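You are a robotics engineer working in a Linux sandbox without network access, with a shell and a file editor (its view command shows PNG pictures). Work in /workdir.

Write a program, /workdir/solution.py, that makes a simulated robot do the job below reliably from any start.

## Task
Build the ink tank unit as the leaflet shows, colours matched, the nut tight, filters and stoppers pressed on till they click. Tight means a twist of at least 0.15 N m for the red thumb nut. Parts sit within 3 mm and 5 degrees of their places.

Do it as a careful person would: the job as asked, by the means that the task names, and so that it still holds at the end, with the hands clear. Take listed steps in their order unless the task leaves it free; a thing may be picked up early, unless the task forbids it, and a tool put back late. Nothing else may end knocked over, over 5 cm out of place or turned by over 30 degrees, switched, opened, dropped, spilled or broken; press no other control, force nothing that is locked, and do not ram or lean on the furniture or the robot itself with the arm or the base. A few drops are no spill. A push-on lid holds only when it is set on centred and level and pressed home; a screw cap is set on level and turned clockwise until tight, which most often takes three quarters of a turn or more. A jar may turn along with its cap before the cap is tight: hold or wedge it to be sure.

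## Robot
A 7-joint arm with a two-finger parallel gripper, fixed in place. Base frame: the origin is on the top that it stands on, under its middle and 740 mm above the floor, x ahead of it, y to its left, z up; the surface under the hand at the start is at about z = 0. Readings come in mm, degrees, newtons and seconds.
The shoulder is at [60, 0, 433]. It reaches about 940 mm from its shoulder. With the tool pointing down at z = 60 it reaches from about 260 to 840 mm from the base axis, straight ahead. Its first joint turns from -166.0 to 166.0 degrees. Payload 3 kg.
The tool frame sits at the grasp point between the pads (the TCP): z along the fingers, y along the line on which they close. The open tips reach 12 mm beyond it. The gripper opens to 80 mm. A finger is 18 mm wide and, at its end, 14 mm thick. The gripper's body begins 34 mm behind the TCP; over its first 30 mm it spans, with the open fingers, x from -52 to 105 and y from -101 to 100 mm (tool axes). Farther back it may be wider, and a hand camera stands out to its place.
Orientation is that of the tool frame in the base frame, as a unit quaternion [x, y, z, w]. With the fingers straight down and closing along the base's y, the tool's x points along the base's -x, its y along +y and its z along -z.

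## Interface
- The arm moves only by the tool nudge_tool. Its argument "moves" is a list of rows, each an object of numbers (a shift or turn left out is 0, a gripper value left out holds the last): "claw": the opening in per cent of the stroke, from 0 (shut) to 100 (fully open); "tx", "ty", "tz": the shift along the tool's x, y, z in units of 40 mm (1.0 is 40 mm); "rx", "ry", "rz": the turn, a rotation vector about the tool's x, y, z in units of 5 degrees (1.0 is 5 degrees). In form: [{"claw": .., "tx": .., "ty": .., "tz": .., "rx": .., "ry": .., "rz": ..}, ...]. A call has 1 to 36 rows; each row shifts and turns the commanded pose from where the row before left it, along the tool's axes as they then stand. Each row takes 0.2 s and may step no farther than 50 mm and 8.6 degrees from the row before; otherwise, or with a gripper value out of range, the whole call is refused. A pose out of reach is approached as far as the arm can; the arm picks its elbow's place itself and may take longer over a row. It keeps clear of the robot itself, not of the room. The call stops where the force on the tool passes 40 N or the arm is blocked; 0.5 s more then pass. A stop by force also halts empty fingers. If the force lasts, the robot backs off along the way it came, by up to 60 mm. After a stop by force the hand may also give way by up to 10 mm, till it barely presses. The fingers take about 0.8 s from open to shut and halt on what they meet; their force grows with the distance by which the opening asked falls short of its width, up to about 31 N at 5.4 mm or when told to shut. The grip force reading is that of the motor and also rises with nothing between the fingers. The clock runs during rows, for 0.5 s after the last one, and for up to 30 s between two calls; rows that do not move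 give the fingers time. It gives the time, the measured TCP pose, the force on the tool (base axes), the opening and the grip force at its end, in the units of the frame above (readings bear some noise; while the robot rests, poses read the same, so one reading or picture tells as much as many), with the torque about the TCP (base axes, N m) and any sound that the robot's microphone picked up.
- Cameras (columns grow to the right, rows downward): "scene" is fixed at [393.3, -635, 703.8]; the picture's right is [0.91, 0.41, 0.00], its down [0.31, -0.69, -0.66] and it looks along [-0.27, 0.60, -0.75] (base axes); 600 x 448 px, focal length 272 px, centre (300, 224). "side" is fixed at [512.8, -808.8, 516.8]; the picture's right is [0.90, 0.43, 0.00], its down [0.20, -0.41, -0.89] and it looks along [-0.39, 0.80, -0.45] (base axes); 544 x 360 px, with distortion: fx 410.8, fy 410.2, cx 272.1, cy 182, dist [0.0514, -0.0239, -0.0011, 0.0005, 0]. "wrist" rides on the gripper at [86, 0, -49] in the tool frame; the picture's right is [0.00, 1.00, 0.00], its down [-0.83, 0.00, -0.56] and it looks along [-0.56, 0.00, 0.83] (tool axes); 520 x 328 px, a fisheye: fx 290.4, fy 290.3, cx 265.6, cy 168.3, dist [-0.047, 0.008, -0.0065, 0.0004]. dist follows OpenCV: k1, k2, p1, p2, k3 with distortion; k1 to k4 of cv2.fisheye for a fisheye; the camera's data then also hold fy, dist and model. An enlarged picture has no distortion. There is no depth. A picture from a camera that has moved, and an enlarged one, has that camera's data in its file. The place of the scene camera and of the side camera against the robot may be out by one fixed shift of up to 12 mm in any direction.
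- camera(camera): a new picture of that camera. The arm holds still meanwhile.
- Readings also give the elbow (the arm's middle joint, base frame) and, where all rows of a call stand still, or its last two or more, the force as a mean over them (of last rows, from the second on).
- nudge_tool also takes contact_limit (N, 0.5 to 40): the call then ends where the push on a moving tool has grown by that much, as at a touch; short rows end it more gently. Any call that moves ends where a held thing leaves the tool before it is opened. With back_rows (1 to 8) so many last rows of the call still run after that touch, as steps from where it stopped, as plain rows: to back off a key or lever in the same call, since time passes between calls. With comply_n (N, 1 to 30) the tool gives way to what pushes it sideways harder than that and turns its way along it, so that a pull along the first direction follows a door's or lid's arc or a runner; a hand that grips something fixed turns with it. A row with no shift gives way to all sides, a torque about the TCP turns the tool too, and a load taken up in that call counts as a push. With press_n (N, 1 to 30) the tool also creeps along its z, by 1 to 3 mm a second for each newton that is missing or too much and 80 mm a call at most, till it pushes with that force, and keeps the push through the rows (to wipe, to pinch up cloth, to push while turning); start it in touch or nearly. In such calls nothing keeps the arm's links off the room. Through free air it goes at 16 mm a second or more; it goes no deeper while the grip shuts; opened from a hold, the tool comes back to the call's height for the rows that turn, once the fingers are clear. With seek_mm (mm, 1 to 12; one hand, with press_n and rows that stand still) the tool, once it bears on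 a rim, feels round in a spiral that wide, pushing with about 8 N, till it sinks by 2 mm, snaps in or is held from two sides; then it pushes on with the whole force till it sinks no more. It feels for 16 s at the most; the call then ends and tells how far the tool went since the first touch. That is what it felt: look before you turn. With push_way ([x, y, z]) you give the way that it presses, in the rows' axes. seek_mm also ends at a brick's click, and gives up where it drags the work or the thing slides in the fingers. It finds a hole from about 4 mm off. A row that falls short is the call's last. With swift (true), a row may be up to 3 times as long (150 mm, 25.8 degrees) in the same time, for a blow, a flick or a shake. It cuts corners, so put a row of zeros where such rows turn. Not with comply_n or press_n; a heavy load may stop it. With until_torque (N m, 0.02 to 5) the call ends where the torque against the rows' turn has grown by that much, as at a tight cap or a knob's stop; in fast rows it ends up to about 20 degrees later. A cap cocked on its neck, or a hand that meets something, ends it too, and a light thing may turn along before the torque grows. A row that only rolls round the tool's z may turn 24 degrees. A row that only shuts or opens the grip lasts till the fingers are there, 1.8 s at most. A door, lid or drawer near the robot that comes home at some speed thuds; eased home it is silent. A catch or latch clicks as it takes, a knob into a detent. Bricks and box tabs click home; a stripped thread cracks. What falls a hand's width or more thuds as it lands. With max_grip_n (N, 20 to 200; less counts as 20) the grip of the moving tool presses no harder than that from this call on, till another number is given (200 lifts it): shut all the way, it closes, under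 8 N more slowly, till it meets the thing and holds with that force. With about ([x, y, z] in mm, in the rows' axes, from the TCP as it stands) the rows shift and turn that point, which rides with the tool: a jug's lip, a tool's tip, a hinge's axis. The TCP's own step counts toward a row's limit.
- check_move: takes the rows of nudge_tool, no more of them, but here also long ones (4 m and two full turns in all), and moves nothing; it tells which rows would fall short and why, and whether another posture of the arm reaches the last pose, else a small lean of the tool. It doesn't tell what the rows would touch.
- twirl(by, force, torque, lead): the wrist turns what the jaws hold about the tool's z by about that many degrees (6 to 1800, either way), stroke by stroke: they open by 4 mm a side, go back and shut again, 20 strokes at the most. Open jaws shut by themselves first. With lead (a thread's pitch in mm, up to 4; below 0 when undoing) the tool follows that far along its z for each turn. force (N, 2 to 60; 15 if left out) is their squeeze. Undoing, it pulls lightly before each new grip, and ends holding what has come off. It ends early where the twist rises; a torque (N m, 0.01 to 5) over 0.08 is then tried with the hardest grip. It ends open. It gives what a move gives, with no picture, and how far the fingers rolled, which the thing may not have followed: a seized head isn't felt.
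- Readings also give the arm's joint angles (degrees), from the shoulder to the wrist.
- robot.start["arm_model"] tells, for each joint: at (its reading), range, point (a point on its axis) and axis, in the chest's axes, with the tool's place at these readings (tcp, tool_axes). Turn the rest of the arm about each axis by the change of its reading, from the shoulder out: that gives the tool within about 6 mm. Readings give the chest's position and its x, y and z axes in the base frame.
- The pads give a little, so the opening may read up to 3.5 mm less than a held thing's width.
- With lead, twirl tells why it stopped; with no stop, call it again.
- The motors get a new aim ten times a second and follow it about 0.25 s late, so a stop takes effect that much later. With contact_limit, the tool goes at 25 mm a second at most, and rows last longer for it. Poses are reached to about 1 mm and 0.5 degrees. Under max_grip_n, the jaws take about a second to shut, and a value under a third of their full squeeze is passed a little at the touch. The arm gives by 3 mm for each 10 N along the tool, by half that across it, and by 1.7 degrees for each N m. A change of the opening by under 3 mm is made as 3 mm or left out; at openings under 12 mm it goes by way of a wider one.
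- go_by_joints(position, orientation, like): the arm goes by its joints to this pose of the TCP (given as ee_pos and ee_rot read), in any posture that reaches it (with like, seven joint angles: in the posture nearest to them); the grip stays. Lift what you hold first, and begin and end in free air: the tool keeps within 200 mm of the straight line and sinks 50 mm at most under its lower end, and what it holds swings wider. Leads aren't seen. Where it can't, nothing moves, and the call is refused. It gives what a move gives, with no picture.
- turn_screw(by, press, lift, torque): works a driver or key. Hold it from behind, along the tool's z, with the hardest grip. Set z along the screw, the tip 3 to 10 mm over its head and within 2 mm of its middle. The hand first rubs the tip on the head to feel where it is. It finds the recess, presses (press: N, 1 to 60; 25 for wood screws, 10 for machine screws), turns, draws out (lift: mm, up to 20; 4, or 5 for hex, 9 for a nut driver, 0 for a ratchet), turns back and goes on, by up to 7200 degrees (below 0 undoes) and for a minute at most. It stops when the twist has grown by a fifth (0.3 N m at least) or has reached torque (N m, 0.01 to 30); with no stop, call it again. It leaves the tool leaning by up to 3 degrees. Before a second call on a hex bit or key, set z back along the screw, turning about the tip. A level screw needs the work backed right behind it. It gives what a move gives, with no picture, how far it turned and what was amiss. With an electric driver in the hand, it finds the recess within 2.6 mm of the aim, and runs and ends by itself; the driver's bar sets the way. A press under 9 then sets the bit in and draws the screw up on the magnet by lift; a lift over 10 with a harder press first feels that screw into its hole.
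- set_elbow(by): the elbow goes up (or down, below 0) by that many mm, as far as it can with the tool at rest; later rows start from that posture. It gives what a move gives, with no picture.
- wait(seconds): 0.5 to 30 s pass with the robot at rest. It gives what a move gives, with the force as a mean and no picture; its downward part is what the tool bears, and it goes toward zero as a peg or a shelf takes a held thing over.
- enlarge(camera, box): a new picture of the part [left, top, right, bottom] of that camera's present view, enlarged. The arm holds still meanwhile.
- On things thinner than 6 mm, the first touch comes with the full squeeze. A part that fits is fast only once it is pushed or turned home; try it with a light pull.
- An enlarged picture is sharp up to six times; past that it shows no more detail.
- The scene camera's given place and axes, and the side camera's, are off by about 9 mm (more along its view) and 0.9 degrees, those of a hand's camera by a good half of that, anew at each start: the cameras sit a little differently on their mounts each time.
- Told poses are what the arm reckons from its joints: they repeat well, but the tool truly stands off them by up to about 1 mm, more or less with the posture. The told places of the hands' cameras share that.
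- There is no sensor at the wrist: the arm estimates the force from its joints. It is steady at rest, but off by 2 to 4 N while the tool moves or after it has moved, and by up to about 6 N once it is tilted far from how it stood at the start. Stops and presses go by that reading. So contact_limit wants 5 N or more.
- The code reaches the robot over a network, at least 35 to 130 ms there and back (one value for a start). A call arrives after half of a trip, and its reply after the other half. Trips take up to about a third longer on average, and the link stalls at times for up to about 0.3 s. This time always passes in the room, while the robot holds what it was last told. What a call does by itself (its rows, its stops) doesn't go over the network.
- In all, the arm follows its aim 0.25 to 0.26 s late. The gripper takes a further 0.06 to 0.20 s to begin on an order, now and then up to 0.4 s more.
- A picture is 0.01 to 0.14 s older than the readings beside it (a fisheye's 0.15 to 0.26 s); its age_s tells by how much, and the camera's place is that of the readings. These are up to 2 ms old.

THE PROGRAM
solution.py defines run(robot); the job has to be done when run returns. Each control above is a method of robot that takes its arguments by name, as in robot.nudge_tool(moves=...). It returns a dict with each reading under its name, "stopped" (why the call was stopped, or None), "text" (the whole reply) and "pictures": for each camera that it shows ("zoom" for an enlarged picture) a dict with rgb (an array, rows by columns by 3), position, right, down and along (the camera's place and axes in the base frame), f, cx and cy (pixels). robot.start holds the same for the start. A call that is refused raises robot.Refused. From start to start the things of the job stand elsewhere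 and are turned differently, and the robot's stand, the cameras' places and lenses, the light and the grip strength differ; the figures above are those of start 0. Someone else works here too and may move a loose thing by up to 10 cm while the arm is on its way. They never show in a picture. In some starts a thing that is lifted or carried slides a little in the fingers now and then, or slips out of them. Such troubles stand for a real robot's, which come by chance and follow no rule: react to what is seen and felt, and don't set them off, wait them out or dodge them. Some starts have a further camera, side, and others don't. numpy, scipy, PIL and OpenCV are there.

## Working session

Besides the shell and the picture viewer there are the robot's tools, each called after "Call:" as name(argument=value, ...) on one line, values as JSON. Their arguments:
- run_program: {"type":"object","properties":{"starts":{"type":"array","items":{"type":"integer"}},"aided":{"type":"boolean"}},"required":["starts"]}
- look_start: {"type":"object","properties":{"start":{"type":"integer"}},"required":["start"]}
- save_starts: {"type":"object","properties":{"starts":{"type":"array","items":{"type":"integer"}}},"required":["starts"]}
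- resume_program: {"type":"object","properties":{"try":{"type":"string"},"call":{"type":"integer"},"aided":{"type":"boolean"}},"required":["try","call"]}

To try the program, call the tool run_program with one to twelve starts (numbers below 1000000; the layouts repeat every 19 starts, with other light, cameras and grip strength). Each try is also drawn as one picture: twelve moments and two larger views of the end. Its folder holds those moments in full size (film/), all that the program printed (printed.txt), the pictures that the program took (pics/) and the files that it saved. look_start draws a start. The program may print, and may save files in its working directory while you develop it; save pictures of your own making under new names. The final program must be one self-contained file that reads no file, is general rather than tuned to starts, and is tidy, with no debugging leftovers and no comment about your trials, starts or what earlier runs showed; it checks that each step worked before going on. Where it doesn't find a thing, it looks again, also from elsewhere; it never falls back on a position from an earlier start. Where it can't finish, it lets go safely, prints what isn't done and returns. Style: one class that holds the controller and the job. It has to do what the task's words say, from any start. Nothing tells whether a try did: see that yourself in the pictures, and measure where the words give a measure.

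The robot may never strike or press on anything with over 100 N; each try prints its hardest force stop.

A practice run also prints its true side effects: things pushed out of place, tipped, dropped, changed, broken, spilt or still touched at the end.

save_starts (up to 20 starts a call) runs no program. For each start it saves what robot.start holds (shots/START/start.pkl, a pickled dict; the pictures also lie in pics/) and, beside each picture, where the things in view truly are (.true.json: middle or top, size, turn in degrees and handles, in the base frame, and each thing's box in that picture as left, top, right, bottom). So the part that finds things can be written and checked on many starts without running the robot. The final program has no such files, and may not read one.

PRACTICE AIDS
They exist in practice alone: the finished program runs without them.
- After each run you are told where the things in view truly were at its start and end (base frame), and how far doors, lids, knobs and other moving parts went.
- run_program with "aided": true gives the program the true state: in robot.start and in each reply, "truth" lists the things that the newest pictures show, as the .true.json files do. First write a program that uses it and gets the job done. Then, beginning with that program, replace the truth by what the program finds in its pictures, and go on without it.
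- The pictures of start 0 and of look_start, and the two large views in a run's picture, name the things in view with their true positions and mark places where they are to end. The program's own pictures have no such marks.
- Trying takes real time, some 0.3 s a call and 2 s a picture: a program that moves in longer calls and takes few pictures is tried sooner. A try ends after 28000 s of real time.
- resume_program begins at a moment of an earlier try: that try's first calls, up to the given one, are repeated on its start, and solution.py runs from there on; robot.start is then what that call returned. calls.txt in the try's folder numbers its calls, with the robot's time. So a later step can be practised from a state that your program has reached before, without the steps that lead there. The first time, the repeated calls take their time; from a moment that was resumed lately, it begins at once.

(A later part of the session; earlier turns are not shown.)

```bash
cd /workdir; cat src/g_plan.py
```

```text
    # ------------------------------------------------------------------ planning

    def ways_down(self, tools, boxes, opening, rise, closed=None, load=(), spare=0.0, back=raised):
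        """For tool poses that are come at from `rise` above or behind: the joints there and a cost (inf: barred)."""
        joints, costs = np.zeros((len(tools), 7)), np.full(len(tools), np.inf)
        gaps = np.where(self.clearance(tools, self.floors(), opening, closed, most=1.0) > 0, 8.0, 0.0)
        for lift in [height for height in (0, 4, 10, 20, 40, 70) if height < rise] + [rise]:
            free = gaps > 0
            gaps[free] = np.minimum(gaps[free], self.clearance(
                back(tools[free], lift), boxes, opening, None if lift else closed, load, most=8.0) - spare)
        free = np.flatnonzero(gaps > 0)
        if len(free):
            joints[free], costs[free] = self.postures(tools[free], boxes, back(tools[free], rise))
            costs[free] += 6 / (gaps[free] + 1)
        return joints, costs

    def holds(self, kind, frame):
        """How the pads may close on a thing.

        Each hold has the direction, the thing's width that way, good places for the pads' middle,
        points of which they must cover one, and a cost.
        """
        if kind == "holder":
            width, heights = NUT_HANDLE if self.things["thumb nut"].begun else STUD_HANDLE
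            walls = [(side * x, y, BAY_RIM + 1.5) for x in WALL_X for y in (6, 13) for side in (1, -1)]
            return [(frame[:3, 0], 3.5, walls, np.subtract(walls, (0, 0, 3)), 0)] + [
                (turn[:3, 1], width, on_axis(heights), on_axis((97, 103)), 4) for turn in spun(frame, 15)[:12]]
        if kind in ("tray", "rack"):
            shares = np.linspace(-0.8, 0.8, 9)
            rims = [np.array([np.insert([share, 1], axis, side) for side in (-1, 1) for share in shares])
                    * (*np.subtract(TRAY_HALF, TRAY_RIM / 2), RIM_TOP + 1) for axis in (0, 1)]
            return [(frame[:3, axis], TRAY_RIM, rim, rim, 0) for axis, rim in enumerate(rims)]
        along = on_axis(GRIP_AT[kind])
        if kind == "tank":
            core = list(product((-12, 0, 12), (-17, -8, 0, 8, 17), range(11, 72, 5)))
            return [(frame[:3, axis], 2 * TANK_HALF[axis], along, core, 0) for axis in (1, 0)]
        if kind == "bar":
            return [(frame[:3, axis], 2 * BAR_HALF[axis], along, list(product((-9, 0, 9), (-2, 2), (-2, 2))), 0)
                    for axis in (1, 2)]
        (radius, foot, top, _, _), length = max(TURNED[kind]), TURNED[kind][-1][2]
        widest, ends = on_axis(np.linspace(foot + 1.5, top - 1.5, 6)), ring(min(TURNED[kind])[0] - 1.2, length / 2)
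        if abs(frame[2, 2]) > 0.8:
            return [(turn[:3, 1], 2 * radius, along, widest, 0) for turn in spun(frame, 15)[:12]]
        return [(frame[:3, 1], 2 * radius, along, widest, 0),
                (frame[:3, 2], length, [(0, y, length / 2) for y in (0, -4, 4)], ends, 3)]

    def grasps(self, kind, frame, awkward=0):
        """Ways to take a part at a pose: the tool's pose, the part's pose in the shut hand, widths and a cost.

        The pads may meet it askew or rolled; as they shut they square it up, unless it is a turned part that lies.
        Awkward grasps go farther in that, and the most awkward ones take it anywhere, even with the pads' edges.
        """
        floor, rolls = self.floor_at(frame[:3, 3]), (0, -10, 10, -20, 20)
        lying = bool(kind in TURNED and abs(frame[2, 2]) <= 0.8)
        if awkward:
            skews = list(product(range(-44, 45, 11) if lying else (0, -10, 10), rolls))
        else:
            skews = [(0, roll) for roll in rolls[:5 if kind == "bar" else 3 if lying else 1]]
            skews += [(-18, 0), (18, 0)] * lying
        found = []
        for normal, width, places, spots, penalty in self.holds(kind, frame):
            if abs(normal[2]) > 0.4:
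                continue
            places = carry(frame, places)
            if awkward > 1:
                start, step = (carry(frame, (0, 0, 45)), 10) if kind == "tank" else (places[0], 4)
                places = [start + step * (way * unit(np.cross(normal, (0, 0, 1))) + (0, 0, up))
                          for way in (0, -1, 1, -2, 2, -3, 3) for up in range(3 + (kind == "tank"))]
            for side, pitch, (skew, roll) in product((90, -90), PITCHES, skews):
                hand = hand_pose((0, 0, 0), heading(normal) + side + skew, pitch, roll)
                span = width + 0.2 * (abs(skew) + abs(roll) * (kind not in TURNED))
                lowest = carry(hand, corners(self.hand_boxes(span + SLACK)[-6:]))[:, 2].min()
                closing = normal if lying else hand[:3, 1] * np.sign(hand[:3, 1] @ normal)
                square = swung(np.eye(4), normal, closing, (0, 0, 0))
                for rank, place in enumerate(places):
                    tool = hand.copy()
                    tool[:3, 3], square[:3, 3] = place - PAD_Z * hand[:3, 2], place - square[:3, :3] @ place
                    rise = max(0.0, floor + 1.0 - lowest - tool[2, 3])
                    tool[2, 3] += rise
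                    grip = np.linalg.solve(tool, square @ frame)
                    if kind in ("nut", "bar") and grip[2, 2] > 0:
                        grip = grip @ pose((0, 0, 2 * MIDDLE[kind]), (180, 0, 0))
                    bites = np.min(PAD_HALF - np.abs(carry(grip, spots) - (0, 0, PAD_Z))[:, ::2], axis=1)
                    bite = np.sort(bites)[-1 - min(abs(skew) // 11, 3) * lying]
                    if bite > (1.5 if awkward > 1 else 2.5):
                        cost = (penalty + rank / len(places) + abs(pitch) / 25 + abs(skew) / 5 + abs(roll) / 3
                                + rise / 8 + 20 / bite ** 2)
                        found.append(SimpleNamespace(tool=tool, grip=grip, width=width, span=span,
                                                     opening=span + SLACK, cost=cost))
        return [self.snug(kind, grasp) for grasp in found] if awkward > 1 and lying else found

    @staticmethod
    def snug(kind, grasp):
        """A grasp of a turned part, with the fingers opened only just round what lies between them."""
        skin = carry(grasp.grip, skin_of(kind))
        between = skin[(np.abs(skin[:, 0]) < PAD_HALF[0] + 1.5) & (skin[:, 2] < FINGER_TIP + 1.5), 1]
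        centring = pose((0, (between.min() + between.max()) / 2, 0))
        grasp.tool, grasp.grip = grasp.tool @ centring, np.linalg.solve(centring, grasp.grip)
        grasp.span = np.ceil(np.ptp(between))
        grasp.opening = grasp.span + 3
        return grasp

    def takes(self, thing, grasps):
        """Those of the grasps that the arm can make, cheapest first."""
        boxes, own = self.obstacles(thing), self.solids(thing.kind, thing.pose)
        if thing is self.holder:
            del own[1]  # the bays, which the fingers may enter
        for opening, width in {(grasp.opening, grasp.width) for grasp in grasps}:
            alike = [grasp for grasp in grasps if (grasp.opening, grasp.width) == (opening, width)]
            tools = np.array([grasp.tool for grasp in alike])
            joints, costs = self.ways_down(tools, boxes, opening, APPROACH, closed=width)
            barred = costs == np.inf
            joints[barred], costs[barred] = self.ways_down(tools[barred], boxes, opening, APPROACH, closed=width,
                                                           back=backed)
            costs[self.clearance(tools, own, opening, most=2.0) < 0.8] = np.inf
            for grasp, above, cost, slanting in zip(alike, joints, costs, barred):
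                repeats = sum(np.abs(grasp.tool[:3, :3] - tool[:3, :3]).max() < 0.2 for tool in thing.failed)
                grasp.joints, grasp.cost = above, grasp.cost + cost + 5 * repeats + 3 * slanting
                grasp.start = (backed if slanting else raised)(grasp.tool, APPROACH) if cost < np.inf else None
        return self.distinct(thing, [grasp for grasp in grasps if grasp.cost < np.inf])

    @staticmethod
    def distinct(thing, grasps):
        """The grasps, cheapest first, and only one of those that hold the part alike."""
        found = {}
        for grasp in sorted(grasps, key=lambda grasp: grasp.cost):
            key = grasp.grip[:3, 2 * (thing.kind in TURNED):] * (20, 20, 20, 1)[2 * (thing.kind in TURNED):]
            found.setdefault(tuple(np.round(key).astype(int).ravel()), grasp)
        return list(found.values())

    def seat(self, thing):
        """The pose that a part has in the finished unit."""
        top = BAY_FLOOR + TANK_HEIGHT
        if thing.kind in PORT_Y:
            sunk = TANK_HEIGHT + PORT_HEIGHT - ENTRY[thing.kind]
            return self.things[f"{thing.colour} tank"].pose @ pose((0, PORT_Y[thing.kind], sunk))
        return self.holder.pose @ pose({"tank": (BAY_X.get(thing.colour, 0), 0, BAY_FLOOR),
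                                        "bar": (0, 0, top + BAR_HALF[2]),
                                        "nut": (0, 0, top + 2 * BAR_HALF[2])}[thing.kind])

    @staticmethod
    def fit_grip(kind, grip):
        """Whether a part that lies so in the hand can be set into the unit."""
        if kind in ("tank", "bar"):
            return abs(grip[1, 1]) > 0.99 and lean_of(grip) < (47 if kind == "tank" else 25)
        return abs(grip[1, 2]) < 0.1 and lean_of(grip) < (3 if kind == "nut" else 55)

    def twirl_costs(self, joints):
        """Costs of postures for turning the nut, which rolls the fifth and the last joint forward."""
        return np.abs(joints[:, 6] - self.limits[6].mean() + 70) / 20 + np.maximum(joints[:, 4] - 60, 0) / 5

    def setting(self, thing, grip, width, spare=0.4):
        """The cheapest way to set a part, held so, into the unit: its turn on its seat, the joints above and a cost."""
        spins = spun(np.eye(4), {"tank": 360, "bar": 180, "nut": 20}.get(thing.kind, 10))
        joints, costs = self.ways_down(self.seat(thing) @ spins @ np.linalg.inv(grip), self.obstacles(thing),
                                       width + RELEASE, HOVER[thing.kind], closed=width - 2, spare=spare)
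        if thing.kind == "nut":
            costs += self.twirl_costs(joints)
        return SimpleNamespace(spin=spins[costs.argmin()], joints=joints[costs.argmin()], cost=costs.min())

    def direct_take(self, thing):
        """The best grasp with which the part can go straight into the unit, or None."""
        best, least, floor = None, np.inf, np.inf
        grasps = [grasp for grasp in self.grasps(thing.kind, thing.pose) if self.fit_grip(thing.kind, grasp.grip)]
        for take in self.takes(thing, grasps)[:40]:
            if take.cost + min(floor, 8) - 2 < least:
                cost = self.setting(thing, take.grip, take.width).cost
                floor = min(floor, cost)
                if take.cost + cost < least:
                    best, least = take, take.cost + cost
        return best

    def free_spots(self, thing):
        """Clear places on the table or in a tray, between the things that were found there."""
        radius = {"bar": 105, "tank": 42}.get(thing.kind, 32)
        grid = carry(self.holder.pose, list(product(range(-520, 521, 40), range(-280, 281, 40), [0])))
        spots = grid[[cv2.pointPolygonTest(self.known_ground, (x, y), True) > 25 for x, y, _ in grid]]
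        frames = np.array([[pose(spot + (0, 0, 61))] for spot in spots])
        boxes = self.obstacles(thing) + self.solids("holder", self.holder.home)
        gaps = box_gaps(frames, np.array([(radius, radius, 60.0)]), boxes, most=50.0)
        chosen = []
        for index in np.argsort(np.linalg.norm(spots - self.middle(thing), axis=1) / 20 - gaps):
            apart = all(np.linalg.norm(spots[index] - spot) > 70 for spot in chosen)
            if apart and gaps[index] > -70 * (thing.kind == "bar"):
                chosen.append(spots[index])
        if not chosen:
            raise RuntimeError(f"I find no clear place for the {thing.name}")
        return chosen[:12]

    def resting_poses(self, thing):
        """Sets of poses on clear places for a part, the best set first: upright, lying if it rolls, and as it lay.

        Each pose has a cost, which is low where the part can be taken so as to set it in, or else to stand it up.
        """
        spots, boxes, up = self.free_spots(thing), self.obstacles(thing), np.abs(thing.pose[2, :3]).argmax()
        flat = swung(thing.pose, thing.pose[:3, up] * thing.pose[2, up], (0, 0, 1), (0, 0, 0))
        for attitude in [np.eye(4)] + [pose(turn=(0, 90, 0))] * (thing.kind in TURNED) + [flat]:
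            frame = pose(-self.middle(thing, attitude)) @ attitude
            frame = raised(frame, -corners(self.solids(thing.kind, frame))[:, 2].min())
            goals = np.array([turn @ frame for spot in spots
                              for turn in spun(pose((*spot[:2], self.floor_at(spot))), 20)])
            grasps = [grasp for grasp in self.grasps(thing.kind, goals[0]) if lean_of(grasp.grip) < 55]
            grasps = [grasp for grasp in self.distinct(thing, grasps)
                      if self.clearance(grasp.tool, self.floors(), grasp.opening, most=1.0)[0] > 0]
            fit = [grasp for grasp in grasps if self.fit_grip(thing.kind, grasp.grip)]
            good = (grasp for grasp in fit[:20] if self.setting(thing, grasp.grip, grasp.width).cost < np.inf)
            costs = np.full(len(goals), 30.0)
            for grasp in list(islice(good, 3)) or (fit + grasps)[:1]:
                tools = goals @ np.linalg.inv(goals[0]) @ grasp.tool
                costs = np.minimum(costs, self.ways_down(tools, boxes, grasp.opening, APPROACH)[1])
            yield goals, costs + np.linalg.norm(goals[:, :2, 3] - self.middle(thing)[:2], axis=1) / 150

    def laying(self, thing, grip, width, goals, costs):
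        """The cheapest way to put a part, held so, down at one of the goals: the tool's pose, the joints above, a cost.

        Where the hand needs the room, the part is let go a little tilted, or just off the floor if it is to lie.
        """
        if thing.kind in TURNED:
            grip = grip @ pose(turn=(0, 0, heading(grip[2])))
        load, boxes, lying = self.solids(thing.kind, grip, 3.0), self.obstacles(thing), bool(abs(goals[0][2, 2]) < 0.9)
        fingers = [(frame, half + 0.5) for frame, half in self.hand_boxes(width + SLACK)[-6:]]
        outermost = corners(self.solids(thing.kind, grip) + fingers * lying).T
        floors = goals[:, 2, 3] + (goals[:, 2, :3] @ corners(self.solids(thing.kind, np.eye(4))).T).min(axis=1)
        tilts = (6, 9, 12, 15) + (22, 30) * lying
        for limit, tilt in product((25, np.inf), [0] + [way * tilt for tilt in tilts for way in (1, -1)]):
            tools = goals @ np.linalg.inv(grip) @ pose(turn=(0, tilt, 0))
            tools[:, 2, 3] = floors - (tools[:, 2, :3] @ outermost).min(axis=1)
            some = np.flatnonzero((tools[:, 2, 2] < -0.55) & (costs < limit))
            joints, extra = self.ways_down(tools[some], boxes, width + SLACK, APPROACH, load=load)
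            extra += costs[some] + abs(tilt) / 2
            if extra.min(initial=np.inf) < np.inf:
                best = extra.argmin()
                return SimpleNamespace(tool=tools[some[best]], joints=joints[best], cost=extra[best])
        return None

    def roundabout_take(self, thing, awkward):
        """A grasp with which the part can be put down again so that it is better to take, or None."""
        takes, best, least = {}, None, np.inf
        for take in self.takes(thing, self.grasps(thing.kind, thing.pose, awkward)):
            takes.setdefault(tuple(np.round(20 * take.grip[:3, 2]).astype(int)), take)
        for goals, costs in self.resting_poses(thing) if takes else []:
            for take in takes.values():
                laying = take.cost + 6 < least and self.laying(thing, take.grip, take.width, goals, costs)
                if laying and take.cost + laying.cost < least:
                    best, least = take, take.cost + laying.cost
            if best:
                break
        return best

    def cargo(self, carrier):
        """The parts that lie on a tray or sit in the unit."""
        return self.riders(carrier) + [part for part in self.things.values() if carrier.colour == "wood"
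                                       and part.kind in ENTRY and on_tray(carrier.pose, self.middle(part))]

    def ease(self, thing):
        """A measure of how many ways there are to take a part, and how good they are."""
        return sum(take.cost ** -2 for take in self.takes(thing, self.grasps(thing.kind, thing.pose, 2)))

    def tray_shifts(self, thing):
        """Small shifts of a tray that would give the hand more room at a part on it or beside it, the best first."""
        found, start, least = [], thing.pose, 2 * self.ease(thing)
        for tray, turn in product(self.trays, spun(np.eye(4), 30)):
            before, cargo = tray.pose, self.cargo(tray)
            way = tray.home[:3, 3] + TRAY_PLAY * turn[:3, 0] - before[:3, 3]
            steps = np.array([pose(share * way) for share in np.linspace(0, 1, 21)])
            shift = steps[np.argmin(np.append(self.clear_steps(tray, steps), False)) - 1]
            if on_tray(before, self.middle(thing), 40) and np.linalg.norm(shift[:3, 3]) > 15:
                tray.pose, thing.pose = shift @ before, shift @ start if any(part is thing for part in cargo) else start
                found.append((self.ease(thing), tray, shift[:3, 3]))
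                tray.pose, thing.pose = before, start
        return [option[1:] for option in sorted(found, key=lambda option: -option[0]) if option[0] > least]

    def clear_steps(self, thing, steps):
        """After which of some moves, the first of them none, the unit or a tray is clear of the things round it."""
        frames, halves = (np.array(column) for column in zip(*self.solids(thing.kind, thing.pose)[:4]))
        gaps = box_gaps(steps[:, None] @ frames, halves, self.obstacles(thing, *self.cargo(thing)))
        return gaps > min(gaps[0], 0) - 4

    def way_up(self):
        """Tool poses that take the hand and its load up from where they are, round anything that overhangs them."""
        boxes, load, plans = self.obstacles(), self.load(), []
        least = min(self.clearance(self.tool, boxes, self.gap, load=load)[0] - 0.5, 2.0)
        for lift, far, angle in [(16, 0, 0)] + list(product((16, 2), (15, 25, 50, 75, 110), range(0, 360, 30))):
            aside = pose(turn=(0, 0, angle))[:3, 0] * far + (0, 0, 16)
            shifts = np.vstack([np.linspace((0, 0, lift), aside, 8), np.linspace(aside, aside + (0, 0, 110), 12)])
            tools = np.array([pose(shift) for shift in shifts]) @ self.tool
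            gap = self.clearance(tools, boxes, self.gap, load=load).min()
            if any(gap <= plan[0] for plan in plans):
                continue
            stations = [pose(shift) @ self.tool
                        for shift in [(0, 0, lift), aside] * (far > 0) + [aside + (0, 0, APPROACH - 16)]]
            rows = [row for start, end in zip([self.tool] + stations, stations)
                    for row in self.rows(end, 10.0, start=start)]
            if "fall short" not in self.robot.check_move(moves=rows)["text"]:
                plans.append((gap, stations))
                if gap > least:
                    break
        return plans[-1][1] if plans else []
```

```bash
cd /workdir; cat src/h_job.py; cat dev/log.py dev/drop.py dev/rp.py dev/g.sh
```

```text
    # ------------------------------------------------------------------ handling

    def lower(self, goal, slow):
        """Goes down to the goal, the last `slow` mm gently. Gives the height that is left if a touch stops it."""
        way = self.tool[:3, 3] - goal[:3, 3]
        above = pose(unit(way) * min(slow, np.linalg.norm(way))) @ goal
        reply = self.nudge(self.rows(above, 5.0) + self.rows(goal, 1.5, start=above), contact_limit=TOUCH)
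        *aside, left = (self.tool - goal)[:3, 3]
        if max(np.linalg.norm(aside), abs(left) / 2) > 3 and not reply["stopped"]:
            raise RuntimeError("the arm doesn't reach down there")
        return left if reply["stopped"] or left > 2 else 0.0

    def press(self, force, **options):
        """Pushes straight down."""
        return self.nudge([{}] * 10, press_n=force, push_way=(-self.tool[2, :3]).tolist(), **options)

    def check_hold(self):
        if self.gap < self.held.width - 4:
            raise RuntimeError(f"the {self.held.name} slipped in the fingers")

    def let_go(self, slack, rise):
        """Opens the fingers a little, notes where the part stays and goes up."""
        thing, self.held = self.held, None
        self.place(thing, self.tool @ thing.grip, 2.0)
        self.set_opening(max(thing.width + slack, self.gap))
        self.line(raised(self.tool, rise), 10.0)

    def rise(self):
        for station in self.way_up():
            self.line(station, 10.0)

    def close_on(self, thing, take):
        """Shuts the fingers on a thing, after a last look at it from just above."""
        thing.failed.append(take.tool)
        self.set_opening(take.opening)
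        self.go(take.joints)
        before = thing.pose
        if thing.colour == "wood":
            self.watch_trays([self.look(take.tool[:3, 3], 250)])
        else:
            fit = self.settled(thing, before, [self.look(self.middle(thing), CLOSE_UP[thing.kind][1])])
            if fit.views and fit.share < SEEN - 0.1:
                raise RuntimeError(f"the {thing.name} is no longer where it was")
            self.place(thing, fit.pose)
        change = thing.pose @ np.linalg.inv(before)
        goal = change @ take.tool
        if np.linalg.norm(turn_of(change)) > 8 or np.linalg.norm((goal - take.tool)[:3, 3]) > 4:
            raise RuntimeError(f"the {thing.name} has shifted")
        self.line(change @ take.start)
        if self.lower(goal, 4.0) > 3.0:
            raise RuntimeError(f"something was in the way of the fingers at the {thing.name}")
        miss = np.linalg.inv(self.tool) @ goal
        self.held, thing.grip, thing.width = thing, pose((0, -miss[1, 3], 0)) @ miss @ take.grip, take.width
        self.set_opening(0)
        self.rest()
        if not max(take.width - 4, 0.8) < self.gap < take.span + 1.5:
            self.let_go(SLACK, 0)
            raise RuntimeError(f"the fingers didn't get a good hold of the {thing.name}")
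        thing.width = min(take.width, self.gap + 2.5)
        thing.failed.clear()

    def pick(self, thing, take):
        self.close_on(thing, take)
        self.rise()
        self.check_hold()

    def check_grip(self):
        """Sees how the part lies in the fingers."""
        thing = self.held
        self.check_hold()
        frame = self.tool @ thing.grip
        view = self.look(self.middle(thing, frame), {"tank": 130, "bar": 200}.get(thing.kind, 45))
        pads, fits, view.hand = self.tool @ pose((0, 0, PAD_Z)), [], view.hand[:6]
        slips = [(0, 0, 1), (0, 4, 1), (0, 0, 6)] + [(turn, 8, 6) for turn in (0, 10, -10, 22, -22, 40, -40)]
        cases = [((0, turn, 0), search, (1.2, 0.3, 1.2, 0.7, play, 0.7)) for turn, search, play in slips]
        cases += [((x, 0, z), 2, (1.2, 1.2, 1.2, 6, 6, 6))
                   for x, z in product((-9, 9), repeat=2) if thing.kind in TURNED]
        for turn, search, spread in cases:
            guess = pads @ pose(turn=turn) @ np.linalg.inv(pads) @ frame
            fits.append(self.fit(thing, guess, [view], search, spread, pads, slop=0.1))
            fits[-1].evidence -= 0.1 * sum(spread)
            if fits[0].share > SEEN + 0.3:
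                break
        best = best_of(fits)
        if best.share < SEEN - 0.1:
            raise RuntimeError(f"I can't make out how the {thing.name} lies in the fingers")
        thing.grip = np.linalg.inv(self.tool) @ best.pose

    def lay_down(self):
        """Lays the held part on a clear place, so that it is well to take again."""
        thing = self.held
        plans = (self.laying(thing, thing.grip, thing.width, *rests) for rests in self.resting_poses(thing))
        plan = next(filter(None, plans), None)
        if plan is None:
            raise RuntimeError(f"I find no place to lay the {thing.name} down")
        self.go(plan.joints)
        self.check_hold()
        self.lower(raised(plan.tool, -4.0), 14.0)
        self.let_go(SLACK, APPROACH)

    def cramped(self):
        """Whether the unit has been moved so near the robot's stand or the leaflet that the hand lacks room."""
        boxes = self.obstacles(*(thing for thing in self.things.values() if thing is not self.leaflet))
        here, there = box_gaps(raised(np.array([[self.holder.pose], [self.holder.home]]), 195),
                               np.array([(125.0, 125.0, 135.0)]), boxes)
        return here < min(there - (25 if self.things["clamp bar"].seated else 4), 10)

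    def slide(self, thing, way, turn=np.zeros(3)):
        """Slides the unit or a tray as far along a way as one grasp allows. Tells whether there was such a grasp."""
        start, cargo, grasps, plans = thing.pose, self.cargo(thing), self.grasps(thing.kind, thing.pose), []
        steps = np.array([pose(start[:3, 3] + share * way, share * turn) @ pose(-start[:3, 3])
                          for share in np.linspace(0, 1, 11)])
        boxes, free = self.obstacles(thing, *cargo), self.clear_steps(thing, steps)
        for grasp in grasps:
            grasp.cost += abs(np.cross((grasp.tool - start)[:3, 3], unit(way))[2]) / 20
        for take in self.takes(thing, grasps)[:40]:
            tools = steps @ take.tool
            clear = free & (self.clearance(tools, boxes, take.opening) > 1) & self.follow(tools, take.joints)[1]
            count = np.argmin(np.append(clear, False))
            if (count - 1) / 10 * np.linalg.norm(way) > 12:
                plans.append((take.cost - count, take, steps[count - 1]))
        if plans:
            _, take, change = min(plans, key=lambda plan: plan[0])
            try:
                self.close_on(thing, take)
                self.nudge(self.rows(change @ self.tool, 4.0), contact_limit=DRAG)
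            finally:
                if self.held:
                    self.let_go(SLACK, APPROACH)
                for part in cargo * (thing is not self.holder):
                    part.pose = thing.pose @ np.linalg.inv(start) @ part.pose
        return bool(plans)

    def slide_back(self):
        """Slides the unit towards its place. Tells whether there was a way to.

        The hand goes a little farther, as the unit lags behind it. It doesn't turn the unit by the nut.
        """
        holder = self.holder
        way = (holder.home - holder.pose)[:3, 3] * (1, 1, 0)
        turn = turn_of(holder.home @ np.linalg.inv(holder.pose)) * (not self.things["thumb nut"].begun)
        holder.tries, holder.doubt = holder.tries + 1, 5.0
        slid = self.slide(holder, way + 15 * unit(way), turn)
        self.locate(holder)
        return slid

    def make_ready(self, thing):
        """Gets a part that can't go straight into the unit a step on: lays it anew, or slides a tray to make room."""
        take = next(filter(None, (self.roundabout_take(thing, awkward) for awkward in range(3))), None)
        if (not take or take.cost > 20) and any(self.slide(tray, way) for tray, way in self.tray_shifts(thing)):
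            return
        if not take:
            raise RuntimeError(f"I find no way to take the {thing.name}")
        self.pick(thing, take)
        self.lay_down()

    # ------------------------------------------------------------------ assembling

    def sight_unit(self, thing):
        """Renews from here where the unit stands, and the tank on which a part is to sit. Gives the picture."""
        view = self.look(self.seat(thing)[:3, 3], 160)
        level = raised(self.holder.pose, TABLE - self.holder.pose[2, 3])
        fit = best_of(self.fit(self.holder, level, [view], search, (3, 3, 0.4, 0.05, 0.05, 1), slop=0.05)
                      for search in (0, 6))
        if fit.share < SEEN - 0.15:
            self.holder.doubt = 5.0
            raise RuntimeError("the unit is no longer where it was")
        self.place(self.holder, fit.pose)
        if thing.kind in PORT_Y:
            tank = self.things[f"{thing.colour} tank"]
            fit = self.fit(tank, tank.pose, [view], 1, (0.5, 0.5, 0.2, 0.2, 0.2, 0.7), slop=0.05)
            if fit.share > SEEN:
                self.place(tank, fit.pose)
        return view

    def over_seat(self, thing, frame):
        """How high a part at this pose is above its seat, or None if it isn't in line with that."""
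        offset = np.linalg.inv(self.seat(thing)) @ frame
        upright = (abs(offset[2, 2]) if thing.kind in ("nut", "bar") else offset[2, 2]) > 0.985
        x, y, z = self.middle(thing, offset)
        return z - MIDDLE[thing.kind] if upright and np.hypot(x, y) < 4 else None

    def sight_in(self, thing):
        """Brings the held part over its seat by sight. Gives the tool's pose with the part home."""
        for _ in range(3):
            plan = self.setting(thing, thing.grip, thing.width, spare=-0.3)
            if plan.cost == np.inf or not self.fit_grip(thing.kind, thing.grip):
                raise RuntimeError(f"the {thing.name} can't be set in as it is held")
            self.go(plan.joints)
            planned = self.seat(thing) @ plan.spin @ np.linalg.inv(thing.grip)
            self.check_grip()
            self.sight_unit(thing)
            goal = self.seat(thing) @ plan.spin @ np.linalg.inv(thing.grip)
            change = np.linalg.inv(planned) @ goal
            if np.linalg.norm(change[:3, 3]) < 4 and np.linalg.norm(turn_of(change)) < 3:
                self.line(raised(goal, self.tool[2, 3] - goal[2, 3]))
                return goal
        raise RuntimeError(f"the {thing.name} doesn't stay put in the fingers")

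    def set_on(self, thing):
        """Feels the held part onto its seat, and presses it on if it is one that clicks."""
        entry, clicks = ENTRY[thing.kind], thing.kind in PORT_Y
        for _ in range(3):
            goal = self.sight_in(thing)
            self.clicked = False
            if self.lower(raised(goal, entry - 2), 6.0) < 0.5:
                self.lower(raised(goal, -1.0), 6.0)
            self.check_hold()
            if self.tool[2, 3] - goal[2, 3] > (8.0 if thing.kind == "nut" else 2.0) or clicks and not self.clicked:
                self.press(PRESS[thing.kind], seek_mm=3 if thing.kind in TURNED else 4)
                self.check_hold()
            left = self.tool[2, 3] - goal[2, 3]
            if self.clicked or left < (entry - 1.5 if thing.kind in TURNED else 3.0):
                thing.begun = True
                return
            self.line(raised(self.tool, HOVER[thing.kind] - left), 10.0)
        raise RuntimeError(f"the {thing.name} doesn't go in")

    def height_on_seat(self, thing):
        """How far above its seat a part stands, as seen from here."""
        view, seat = self.sight_unit(thing), self.seat(thing)
        if thing.kind in TURNED:
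            view = self.look(self.middle(thing, seat), 70)
        tilt = 3 if thing.kind in TURNED else 1
        fit = best_of(self.fit(thing, raised(seat, height), [view], search, (0.5, 0.5, 3, tilt, tilt, 1), slop=0.2)
                      for height in (0, 3, 6, 9) for search in (0, 2))
        height = self.over_seat(thing, fit.pose)
        if fit.share < SEEN - 0.05 or height is None:
            thing.begun = False
            raise RuntimeError(f"I don't see the {thing.name} on its seat")
        self.place(thing, raised(seat, height), 0.3)
        return height

    def come_over(self, thing, tools, opening):
        """Takes the empty hand above the best of some poses at a part on its seat. Gives that pose, set by sight."""
        joints, costs = self.ways_down(tools, self.obstacles(thing), opening, HOVER[thing.kind])
        if thing.kind == "nut":
            costs += self.twirl_costs(joints)
        if costs.min() == np.inf:
            raise RuntimeError(f"I find no way to the {thing.name}")
        self.set_opening(opening)
        self.go(joints[costs.argmin()])
        before = thing.pose[:3, 3]
        self.height_on_seat(thing)
        goal = pose(thing.pose[:3, 3] - before) @ tools[costs.argmin()]
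        self.line(raised(goal, self.tool[2, 3] - goal[2, 3]))
        return goal

    def tighten(self, nut):
        """Runs the nut down the stud till the twist is reached. Tells whether it was."""
        if self.held is None:
            grips = spun(hand_pose(carry(nut.pose, (0, 0, GRIP_AT["nut"][0] + PAD_Z)), 0), 20)
            if self.lower(self.come_over(nut, grips, nut.width + 12), 4.0) > 2:
                raise RuntimeError("something was in the way of the fingers at the nut")
            self.held, nut.grip = nut, np.linalg.inv(self.tool) @ nut.pose
        start, tight = self.tool[:2, 3], False
        for _ in range(14):
            tight = "rose to the torque" in self.note(self.robot.twirl(by=300, torque=TIGHT, lead=THREAD_PITCH))["text"]
            if tight or self.room(self.joints)[:6].min() < 3 or np.linalg.norm(self.tool[:2, 3] - start) > 4:
                break
        self.let_go(SLACK, HOVER["nut"])
        return tight

    def press_home(self, thing):
        """Presses on a part's top with the shut fingers. Tells whether it clicked."""
        top = carry(thing.pose, (0, 0, TURNED[thing.kind][-1][2]))
        self.clicked = False
        self.lower(raised(self.come_over(thing, spun(hand_pose(top + (0, 0, FINGER_TIP), 0), 15), 0.0), -5.0), 9.0)
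        self.press(PRESS[thing.kind] + 2)
        self.line(raised(self.tool, HOVER[thing.kind]), 10.0)
        return self.clicked

    def make_fast(self, thing):
        """Lets go of a part on its seat, tightens it or presses it home, and checks that it sits."""
        if thing.kind == "nut":
            sits = self.tighten(thing) and self.height_on_seat(thing) < 1.8
        elif thing.kind in PORT_Y:
            self.clicked &= self.held is thing
            if self.held:
                self.let_go(RELEASE, HOVER[thing.kind])
                self.place(thing, raised(self.seat(thing), 2.0), 0.3)
            sits = self.clicked or self.press_home(thing) or self.press_home(thing) or self.height_on_seat(thing) < 0.7
        else:
            if self.held:
                self.let_go(SLACK, 45.0)
            sits = thing.begun = self.height_on_seat(thing) < (4.0 if thing.kind == "bar" else 2.0)
        if not sits:
            raise RuntimeError(f"the {thing.name} doesn't sit fast yet")
        self.place(thing, self.seat(thing), 0.3)
        thing.seated = True

    # ------------------------------------------------------------------ the job

    def work_on(self, thing):
        """One go at a part: finds it, takes it, and builds it in or lays it down better."""
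        if self.holder.doubt > 1:
            self.locate(self.holder)
        while self.cramped() and self.holder.tries < MOST_TRIES:
            if self.held:
                self.lay_down()
            if not self.slide_back():
                break
        if not (self.held or thing.begun):
            self.locate(thing)
            height = self.over_seat(thing, thing.pose)
            thing.begun = height is not None and height < (ENTRY[thing.kind] if thing.kind in TURNED else 2.0) and (
                thing.kind != "tank" or thing.pose[:3, 1] @ self.holder.pose[:3, 1] > 0)
        if not (self.held or thing.begun):
            self.watch_tanks(self.middle(thing))
            take = self.direct_take(thing)
            if not take:
                return self.make_ready(thing)
            self.pick(thing, take)
        if not thing.begun:
            self.set_on(thing)
        self.make_fast(thing)

    def recover(self):
        """Gets the hand up after something went wrong, and empty unless it is the unit that has moved."""
        thing = self.held
        if thing:
            height = self.over_seat(thing, self.tool @ thing.grip)
            if thing.begun or height is not None and height < ENTRY[thing.kind] - 1.5:
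                self.let_go(RELEASE if thing.kind in PORT_Y else SLACK, 0.0)
        self.rest()
        if self.held and self.gap < 2.5:
            self.held, fallen = None, self.tool @ thing.grip
            self.place(thing, raised(fallen, TABLE - corners(self.solids(thing.kind, fallen))[:, 2].min()), 5.0)
            thing.tries -= 0.8
        elif self.held:
            thing.width = min(thing.width, self.gap + 2.5)
        if self.tool[2, 3] < 160:
            self.rise()
        if self.held and self.holder.doubt <= 1:
            self.lay_down()

    def next_part(self):
        """The part to work on: of the first kind that isn't built in, one just lost, else the least troublesome."""
        for kind in ("tank", "bar", "nut", "filter", "stopper"):
            waiting = [thing for thing in self.things.values() if thing.kind == kind and not thing.seated]
            waiting.sort(key=lambda thing: (thing.doubt < 5 or thing.tries > 4, thing.tries // 2))
            if waiting:
                return self.held or waiting[0]
        return None

    def stand_clear(self):
        """Lets go of anything held where it can do no harm, and takes the hand away."""
        def set_down():
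            if self.held:
                self.lower(raised(self.tool, -self.tool[2, 3]), 30.0)
                self.let_go(SLACK, APPROACH)

        for step in (self.recover, lambda: self.held and self.lay_down(), set_down,
                     lambda: self.go_high(heading(self.tool[:3, 3]))):
            with suppress(*self.mishaps):
                step()

    def build(self):
        """The whole job, part by part in the leaflet's order."""
        troubles = 0
        while (thing := self.next_part()) and thing.tries < MOST_TRIES and troubles < MOST_TROUBLES:
            try:
                if troubles:
                    self.recover()
                thing = self.next_part()
                thing.tries += 1
                if self.known_ground is None:
                    self.get_bearings()
                    self.survey()
                self.work_on(thing)
                troubles = 0
            except self.mishaps as trouble:
                print(f"Trouble with the {thing.name}: {trouble}.")
                troubles += 1
        self.stand_clear()
        missing = [thing.name for thing in self.things.values() if thing.kind in ENTRY and not thing.seated]
        print(f"Not done: {', '.join(missing)}." if missing else "The ink tank unit is built.")


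def run(robot):
    InkUnitBuilder(robot).build()


# ---- practice harness
import time,pickle,copy,sys,traceback
np.set_printoptions(precision=1,suppress=True,linewidth=200)
LOG=open('log.txt','w'); FITS=[]; VIEWS=[]; CUR={}
def log(*a): print(*a,file=LOG,flush=True)
class Spy:
    def __init__(s,r): s.r=r; s.n=0; s.truth={}; s.t=0
    def __getattr__(s,k):
        a=getattr(s.r,k)
        if k in('start','Refused'): return a
        def call(**kw):
            s.n+=1
            try: r=a(**kw)
            except s.r.Refused as e: log('   #%d'%s.n,k,'REFUSED',e); s.n-=1; raise
            if k=='check_move':
                if 'short' in r['text']: log('   #%d'%s.n,k,r['text'][:150])
                return r
            s.t=r.get('time',s.t)
            for t in r.get('truth',[]) or []: s.truth[t['name']]=t
            if k=='enlarge': s.rgb=r['pictures']['zoom']['rgb']; return r
            extra=[l for l in r['text'].split('\n') if l.strip() and not l.startswith(('time','ee_','force:','ft_','finger','gripper_','joint a','joints allow','mean force','elbow','chest','truth'))]
            opts={q:v for q,v in kw.items() if q in('contact_limit','press_n','seek_mm','by')}
            if opts or r['stopped'] or 'sound' in r['text'] or 'heard' in r['text'] or 'out of reach' in r['text'] or (k=='nudge_tool' and kw['moves'][0].get('claw')==0) or 0:
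                log('   #%d'%s.n,k,opts,np.array(r['ee_pos']),'F',np.array(r['force']),'gap',r['finger_gap'],np.array(r['joint angles']).round() if k=='twirl' or r['stopped'] and 'limit' in r['stopped'] else '',' | '.join(extra).split('; the commanded')[0][:260],repr(r['heard']) if 'heard' in r else '')
            return r
        return call
def wrap(name,after=None,before=None):
    f=getattr(InkUnitBuilder,name)
    def g(self,*a,**k):
        if before: before(self,*a,**k)
        t0=time.process_time(); old=CUR.get('in'); CUR['in']=name if name not in('fit','sightings','settled','look') else old
        try: r=f(self,*a,**k)
        finally: CUR['in']=old
        CUR['dt']=time.process_time()-t0
        if after: after(self,r,*a,**k)
        return r
    setattr(InkUnitBuilder,name,g)
def state(b): return copy.deepcopy(dict(things=b.things,held=b.held and b.held.name,mount=b.mount,tool=b.tool,joints=b.joints,gap=b.gap,known_ground=b.known_ground))
def terr(b,t,P):
    n={'holder':'ink tank holder','thumb nut':'red thumb nut'}.get(t.name,t.name.replace(' tank',' ink tank').replace(' filter',' air filter'))
    u=b.robot.truth.get(n)
    if not u or t.kind=='leaflet': return ''
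    c=carry(P,(0,0,{'tank':41.5,'bar':0,'holder':52.5}.get(t.kind) if t.kind not in TURNED else TURNED[t.kind][-1][2]/2))
    return 'err %s'%(c-u['centre'])
def after_look(b,v,*a):
    v.id=len(VIEWS); VIEWS.append(dict(png=cv2.imencode('.jpg',b.robot.rgb,[1,98,cv2.IMWRITE_JPEG_SAMPLING_FACTOR,cv2.IMWRITE_JPEG_SAMPLING_FACTOR_444])[1],told=v.told,tool=v.tool,hand=v.hand,f=v.f,centre=v.centre,tag=CUR.get('in')))
wrap('look',after_look)
def after_fit(b,r,t,guess,views,*a,**k):
    if CUR.get('s') or t.kind=='fingers': return
    FITS.append(dict(name=t.name,views=[v.id for v in views],guess=guess,pose=r.pose,args=a,kw=k,state=state(b),tag=CUR.get('in'),fn='fit'))
    d=r.pose@np.linalg.inv(guess)
    log('  fit%d'%(len(FITS)-1),CUR.get('in'),t.name,'share %.2f ev %.1f'%(r.share,r.evidence),'moved',b.middle(t,r.pose)-b.middle(t,guess),turn_of(d),terr(b,t,r.pose))
wrap('fit',after_fit)
def after_s(b,F,t,views,*a,**k):
    CUR['s']=0; FITS.append(dict(name=t.name,views=[v.id for v in views],pose=F[0].pose if F else None,args=a,kw=k,state=state(b),tag=CUR.get('in'),fn='sightings'))
    log('  sight%d'%(len(FITS)-1),CUR.get('in'),t.name,['%.2f/%.1f'%(f.share,f.evidence) for f in F[:3]],*([b.middle(t,F[0].pose),'axis',F[0].pose[:3,2],terr(b,t,F[0].pose)] if F else []),'%.1fs'%CUR['dt'])
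wrap('sightings',after_s,lambda *a,**k:CUR.update(s=1))
for n in('get_bearings','survey','examine','locate','check_grip','sight_unit','watch_tanks','search','come_over'): wrap(n)
wrap('mount_by_fingers',lambda b,r:log('fingers',r[0]))
wrap('work_on',None,lambda b,t:log('== %s call %d t %.0f cpu %.0f'%(t.name,b.robot.n,b.robot.t,time.process_time())))
def after_take(b,r,t,*a):
    FITS.append(dict(name=t.name,state=state(b),fn='take'))
    log('  take%d'%(len(FITS)-1),None if r is None else 'cost %.1f w %.0f tool z %s at %s part in hand %s'%(r.cost,r.width,r.tool[:3,2].round(2).tolist(),r.tool[:3,3],r.grip[:3,3]),'%.1fs'%CUR['dt'])
wrap('direct_take',after_take); wrap('roundabout_take',after_take); wrap('close_on'); wrap('tray_shifts',lambda b,r,t:log('  shifts',[x[1] for x in r],'%.1fs'%CUR['dt'])); wrap('slide',None,lambda b,t,w,*a:log('  SLIDE',t.name,w))
wrap('set_on',lambda b,r,t:log('  set_on done')); wrap('lower',lambda b,r,*a:log('  lower left %.1f'%r))
wrap('height_on_seat',lambda b,r,t:log('  height',r))
wrap('lay_down',lambda b,r:log('  laid'))
wrap('route',lambda b,r,j:r is None and log('  NO ROUTE',b.joints,j))
wrap('recover',None,lambda b:log('  RECOVER'))
wrap('face',lambda b,r,*a,**k:r or log('  NO FACE',a[:2]))
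_print=print
def print(*a,**k):
    _print(*a,**k)
    if not k: log('!!',*a)
def run(robot):
    b=InkUnitBuilder(Spy(robot))
    try: b.build()
    finally:
        log('end t %.0f cpu %.0f calls %d'%(b.robot.t,time.process_time(),b.robot.n))
        pickle.dump((VIEWS,FITS,robot.start),open('fits.pkl','wb'))


# ---- practice only: lets parts fall on the way, to exercise the recovery
DROP={'left':None,'n':{}, 'bad':{}}
def after_pick(b,r,t,take):
    g=DROP.setdefault('rng',np.random.default_rng(int(b.robot.start['pictures']['wrist']['rgb'].sum())))
    n=DROP['n'].get(t.name,0)
    DROP['left']=g.exponential(170) if g.random()<((0.9 if t.kind in('bar','nut') else 0.7) if n==0 else 0.1) else None
wrap('pick',after_pick)
_hop=InkUnitBuilder.hop
def hop(b,joints,halvings=3):
    if b.held and b.held.kind in ENTRY and DROP['left'] is not None:
        d=np.linalg.norm(b.forward(joints[None])[0][0][:3,3]-b.tool[:3,3])
        if d>DROP['left']:
            f=DROP['left']/d; DROP['left']=None
            _hop(b,b.joints+f*(joints-b.joints))
            DROP['n'][b.held.name]=DROP['n'].get(b.held.name,0)+1
            log('!! DROP',b.held.name,b.middle(b.held,b.tool@b.held.grip),'in holder',carry(np.linalg.inv(b.holder.pose),b.tool[:3,3]))
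            b.nudge([{'claw':min(100,(b.gap+9)/0.8)},{},{}]); b.nudge([{'claw':0}])
            raise RuntimeError('the held thing left the tool')
        DROP['left']-=d
    return _hop(b,joints,halvings)
InkUnitBuilder.hop=hop
_work=InkUnitBuilder.work_on
def work_on(b,t):
    try: return _work(b,t)
    except Exception as e:
        if not isinstance(e,RuntimeError): log(traceback.format_exc())
        DROP['bad'][t.name]=DROP['bad'].get(t.name,0)+(3 if "don't find" in str(e) else 0 if 'left the tool' in str(e) else 1)
        if DROP['bad'][t.name]>=6 and not b.held:
            for x in b.things.values():
                if x is t or t.kind=='tank' and x.kind in PORT_Y and x.colour==t.colour or t.kind=='bar' and x.kind=='nut':
                    x.seated=True; print('SKIP',x.name)
        raise
InkUnitBuilder.work_on=work_on
def print(*a,**k):
    if not str(a[0]).startswith('Trouble'): _print(*a,**k)
    if not k: log('!!',*a)
"""replay helper: load fits.pkl of a run"""
import sys,pickle,copy,numpy as np,cv2,glob,os
from types import SimpleNamespace
np.set_printoptions(precision=1,suppress=True,linewidth=200)
src=''.join(open(f).read() for f in sorted(glob.glob('/workdir/src/[a-y]_*.py')))
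exec(compile(src,'sol','exec'),globals())
class Rb:
    class Refused(Exception): pass
def load(run):
    run=run if os.path.isdir(run) else glob.glob('/workdir/runs/'+run)[0]
    V,F,start=pickle.load(open(run+'/fits.pkl','rb'))
    for f in F: f.setdefault('tag',None)
    return SimpleNamespace(V=V,F=F,start=start,dir=run)
def builder(R,i):
    r=Rb(); r.start=R.start; b=InkUnitBuilder(r); s=copy.deepcopy(R.F[i]['state'])
    for n,t in s['things'].items(): vars(b.things[n]).update(vars(t))
    b.held=s['held'] and b.things[s['held']]
    for k in('mount','tool','joints','gap','known_ground'): setattr(b,k,s[k])
    for t in [b.holder]+b.trays:
        if t.home is None: t.home=s['home'] if t is b.holder and s.get('home') is not None else t.pose

    return b
def view(R,b,k):
    d=R.V[k]; rgb=cv2.imdecode(d['png'],1)
    v=SimpleNamespace(logs=np.log(cv2.GaussianBlur(rgb.astype(np.float32),(0,0),0.8)+12),blurred={},rgb=rgb,id=k,**{q:d[q] for q in('told','tool','hand','f','centre')})
    return b.settle_eye(v)
def overlay(b,v,items,h=420):
    im=np.ascontiguousarray(v.rgb[...,::-1]).copy()
    for (t,P),c in zip(items,[(0,255,0),(255,0,255),(0,255,255),(255,255,0)]*9):
        o=outline(v,t,P,0.8*GRAIN[t.kind]/2)
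        for p in o.pixels: cv2.circle(im,(int(round(p[0])),int(round(p[1]))),1,c,-1)
    return cv2.resize(im,(int(im.shape[1]*h/im.shape[0]),h),interpolation=cv2.INTER_AREA)
def sheet(ims,cols=3,path='/tmp/a.png'):
    w=max(i.shape[1] for i in ims); h=max(i.shape[0] for i in ims); rows=-(-len(ims)//cols)
    S=np.zeros((rows*h,cols*w,3),np.uint8)
    for k,i in enumerate(ims): S[k//cols*h:k//cols*h+i.shape[0],k%cols*w:k%cols*w+i.shape[1]]=i
    cv2.imwrite(path,S)
def show(R,ids,cols=3,h=380):
    ims=[]
    for i in ids:
        f=R.F[i]; b=builder(R,i); t=b.things[f['name']]
        for k in f['views'][:3]:
            im=overlay(b,view(R,b,k),[(t,f['pose'])] if f['pose'] is not None else [],h); cv2.putText(im,'%d %s'%(i,f['name']),(5,18),0,0.6,(255,255,255),2); ims.append(im)
    sheet(ims,cols)
if __name__=='__main__':
    show(load(sys.argv[1]),[int(a) for a in sys.argv[2:]])
#!/bin/bash
# short digest of run logs
for d in /workdir/runs/$1*; do echo "#### $(basename $d)"; grep -E "!!|NO ROUTE|NO FACE|REFUSED|laid|^end|search|passed its|blocked|thud" $d/log.txt | grep -v "sight.* search" | cut -c1-${2:-170}; done
```

```bash
cd /workdir; grep -c "" solution.py; awk 'length>120' solution.py | wc -l; grep -n "open(\|pickle\|truth\|DROP" solution.py; tail -5 solution.py
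```

```text
1944
0
        print(f"Not done: {', '.join(missing)}." if missing else "The ink tank unit is built.")


def run(robot):
    InkUnitBuilder(robot).build()
```

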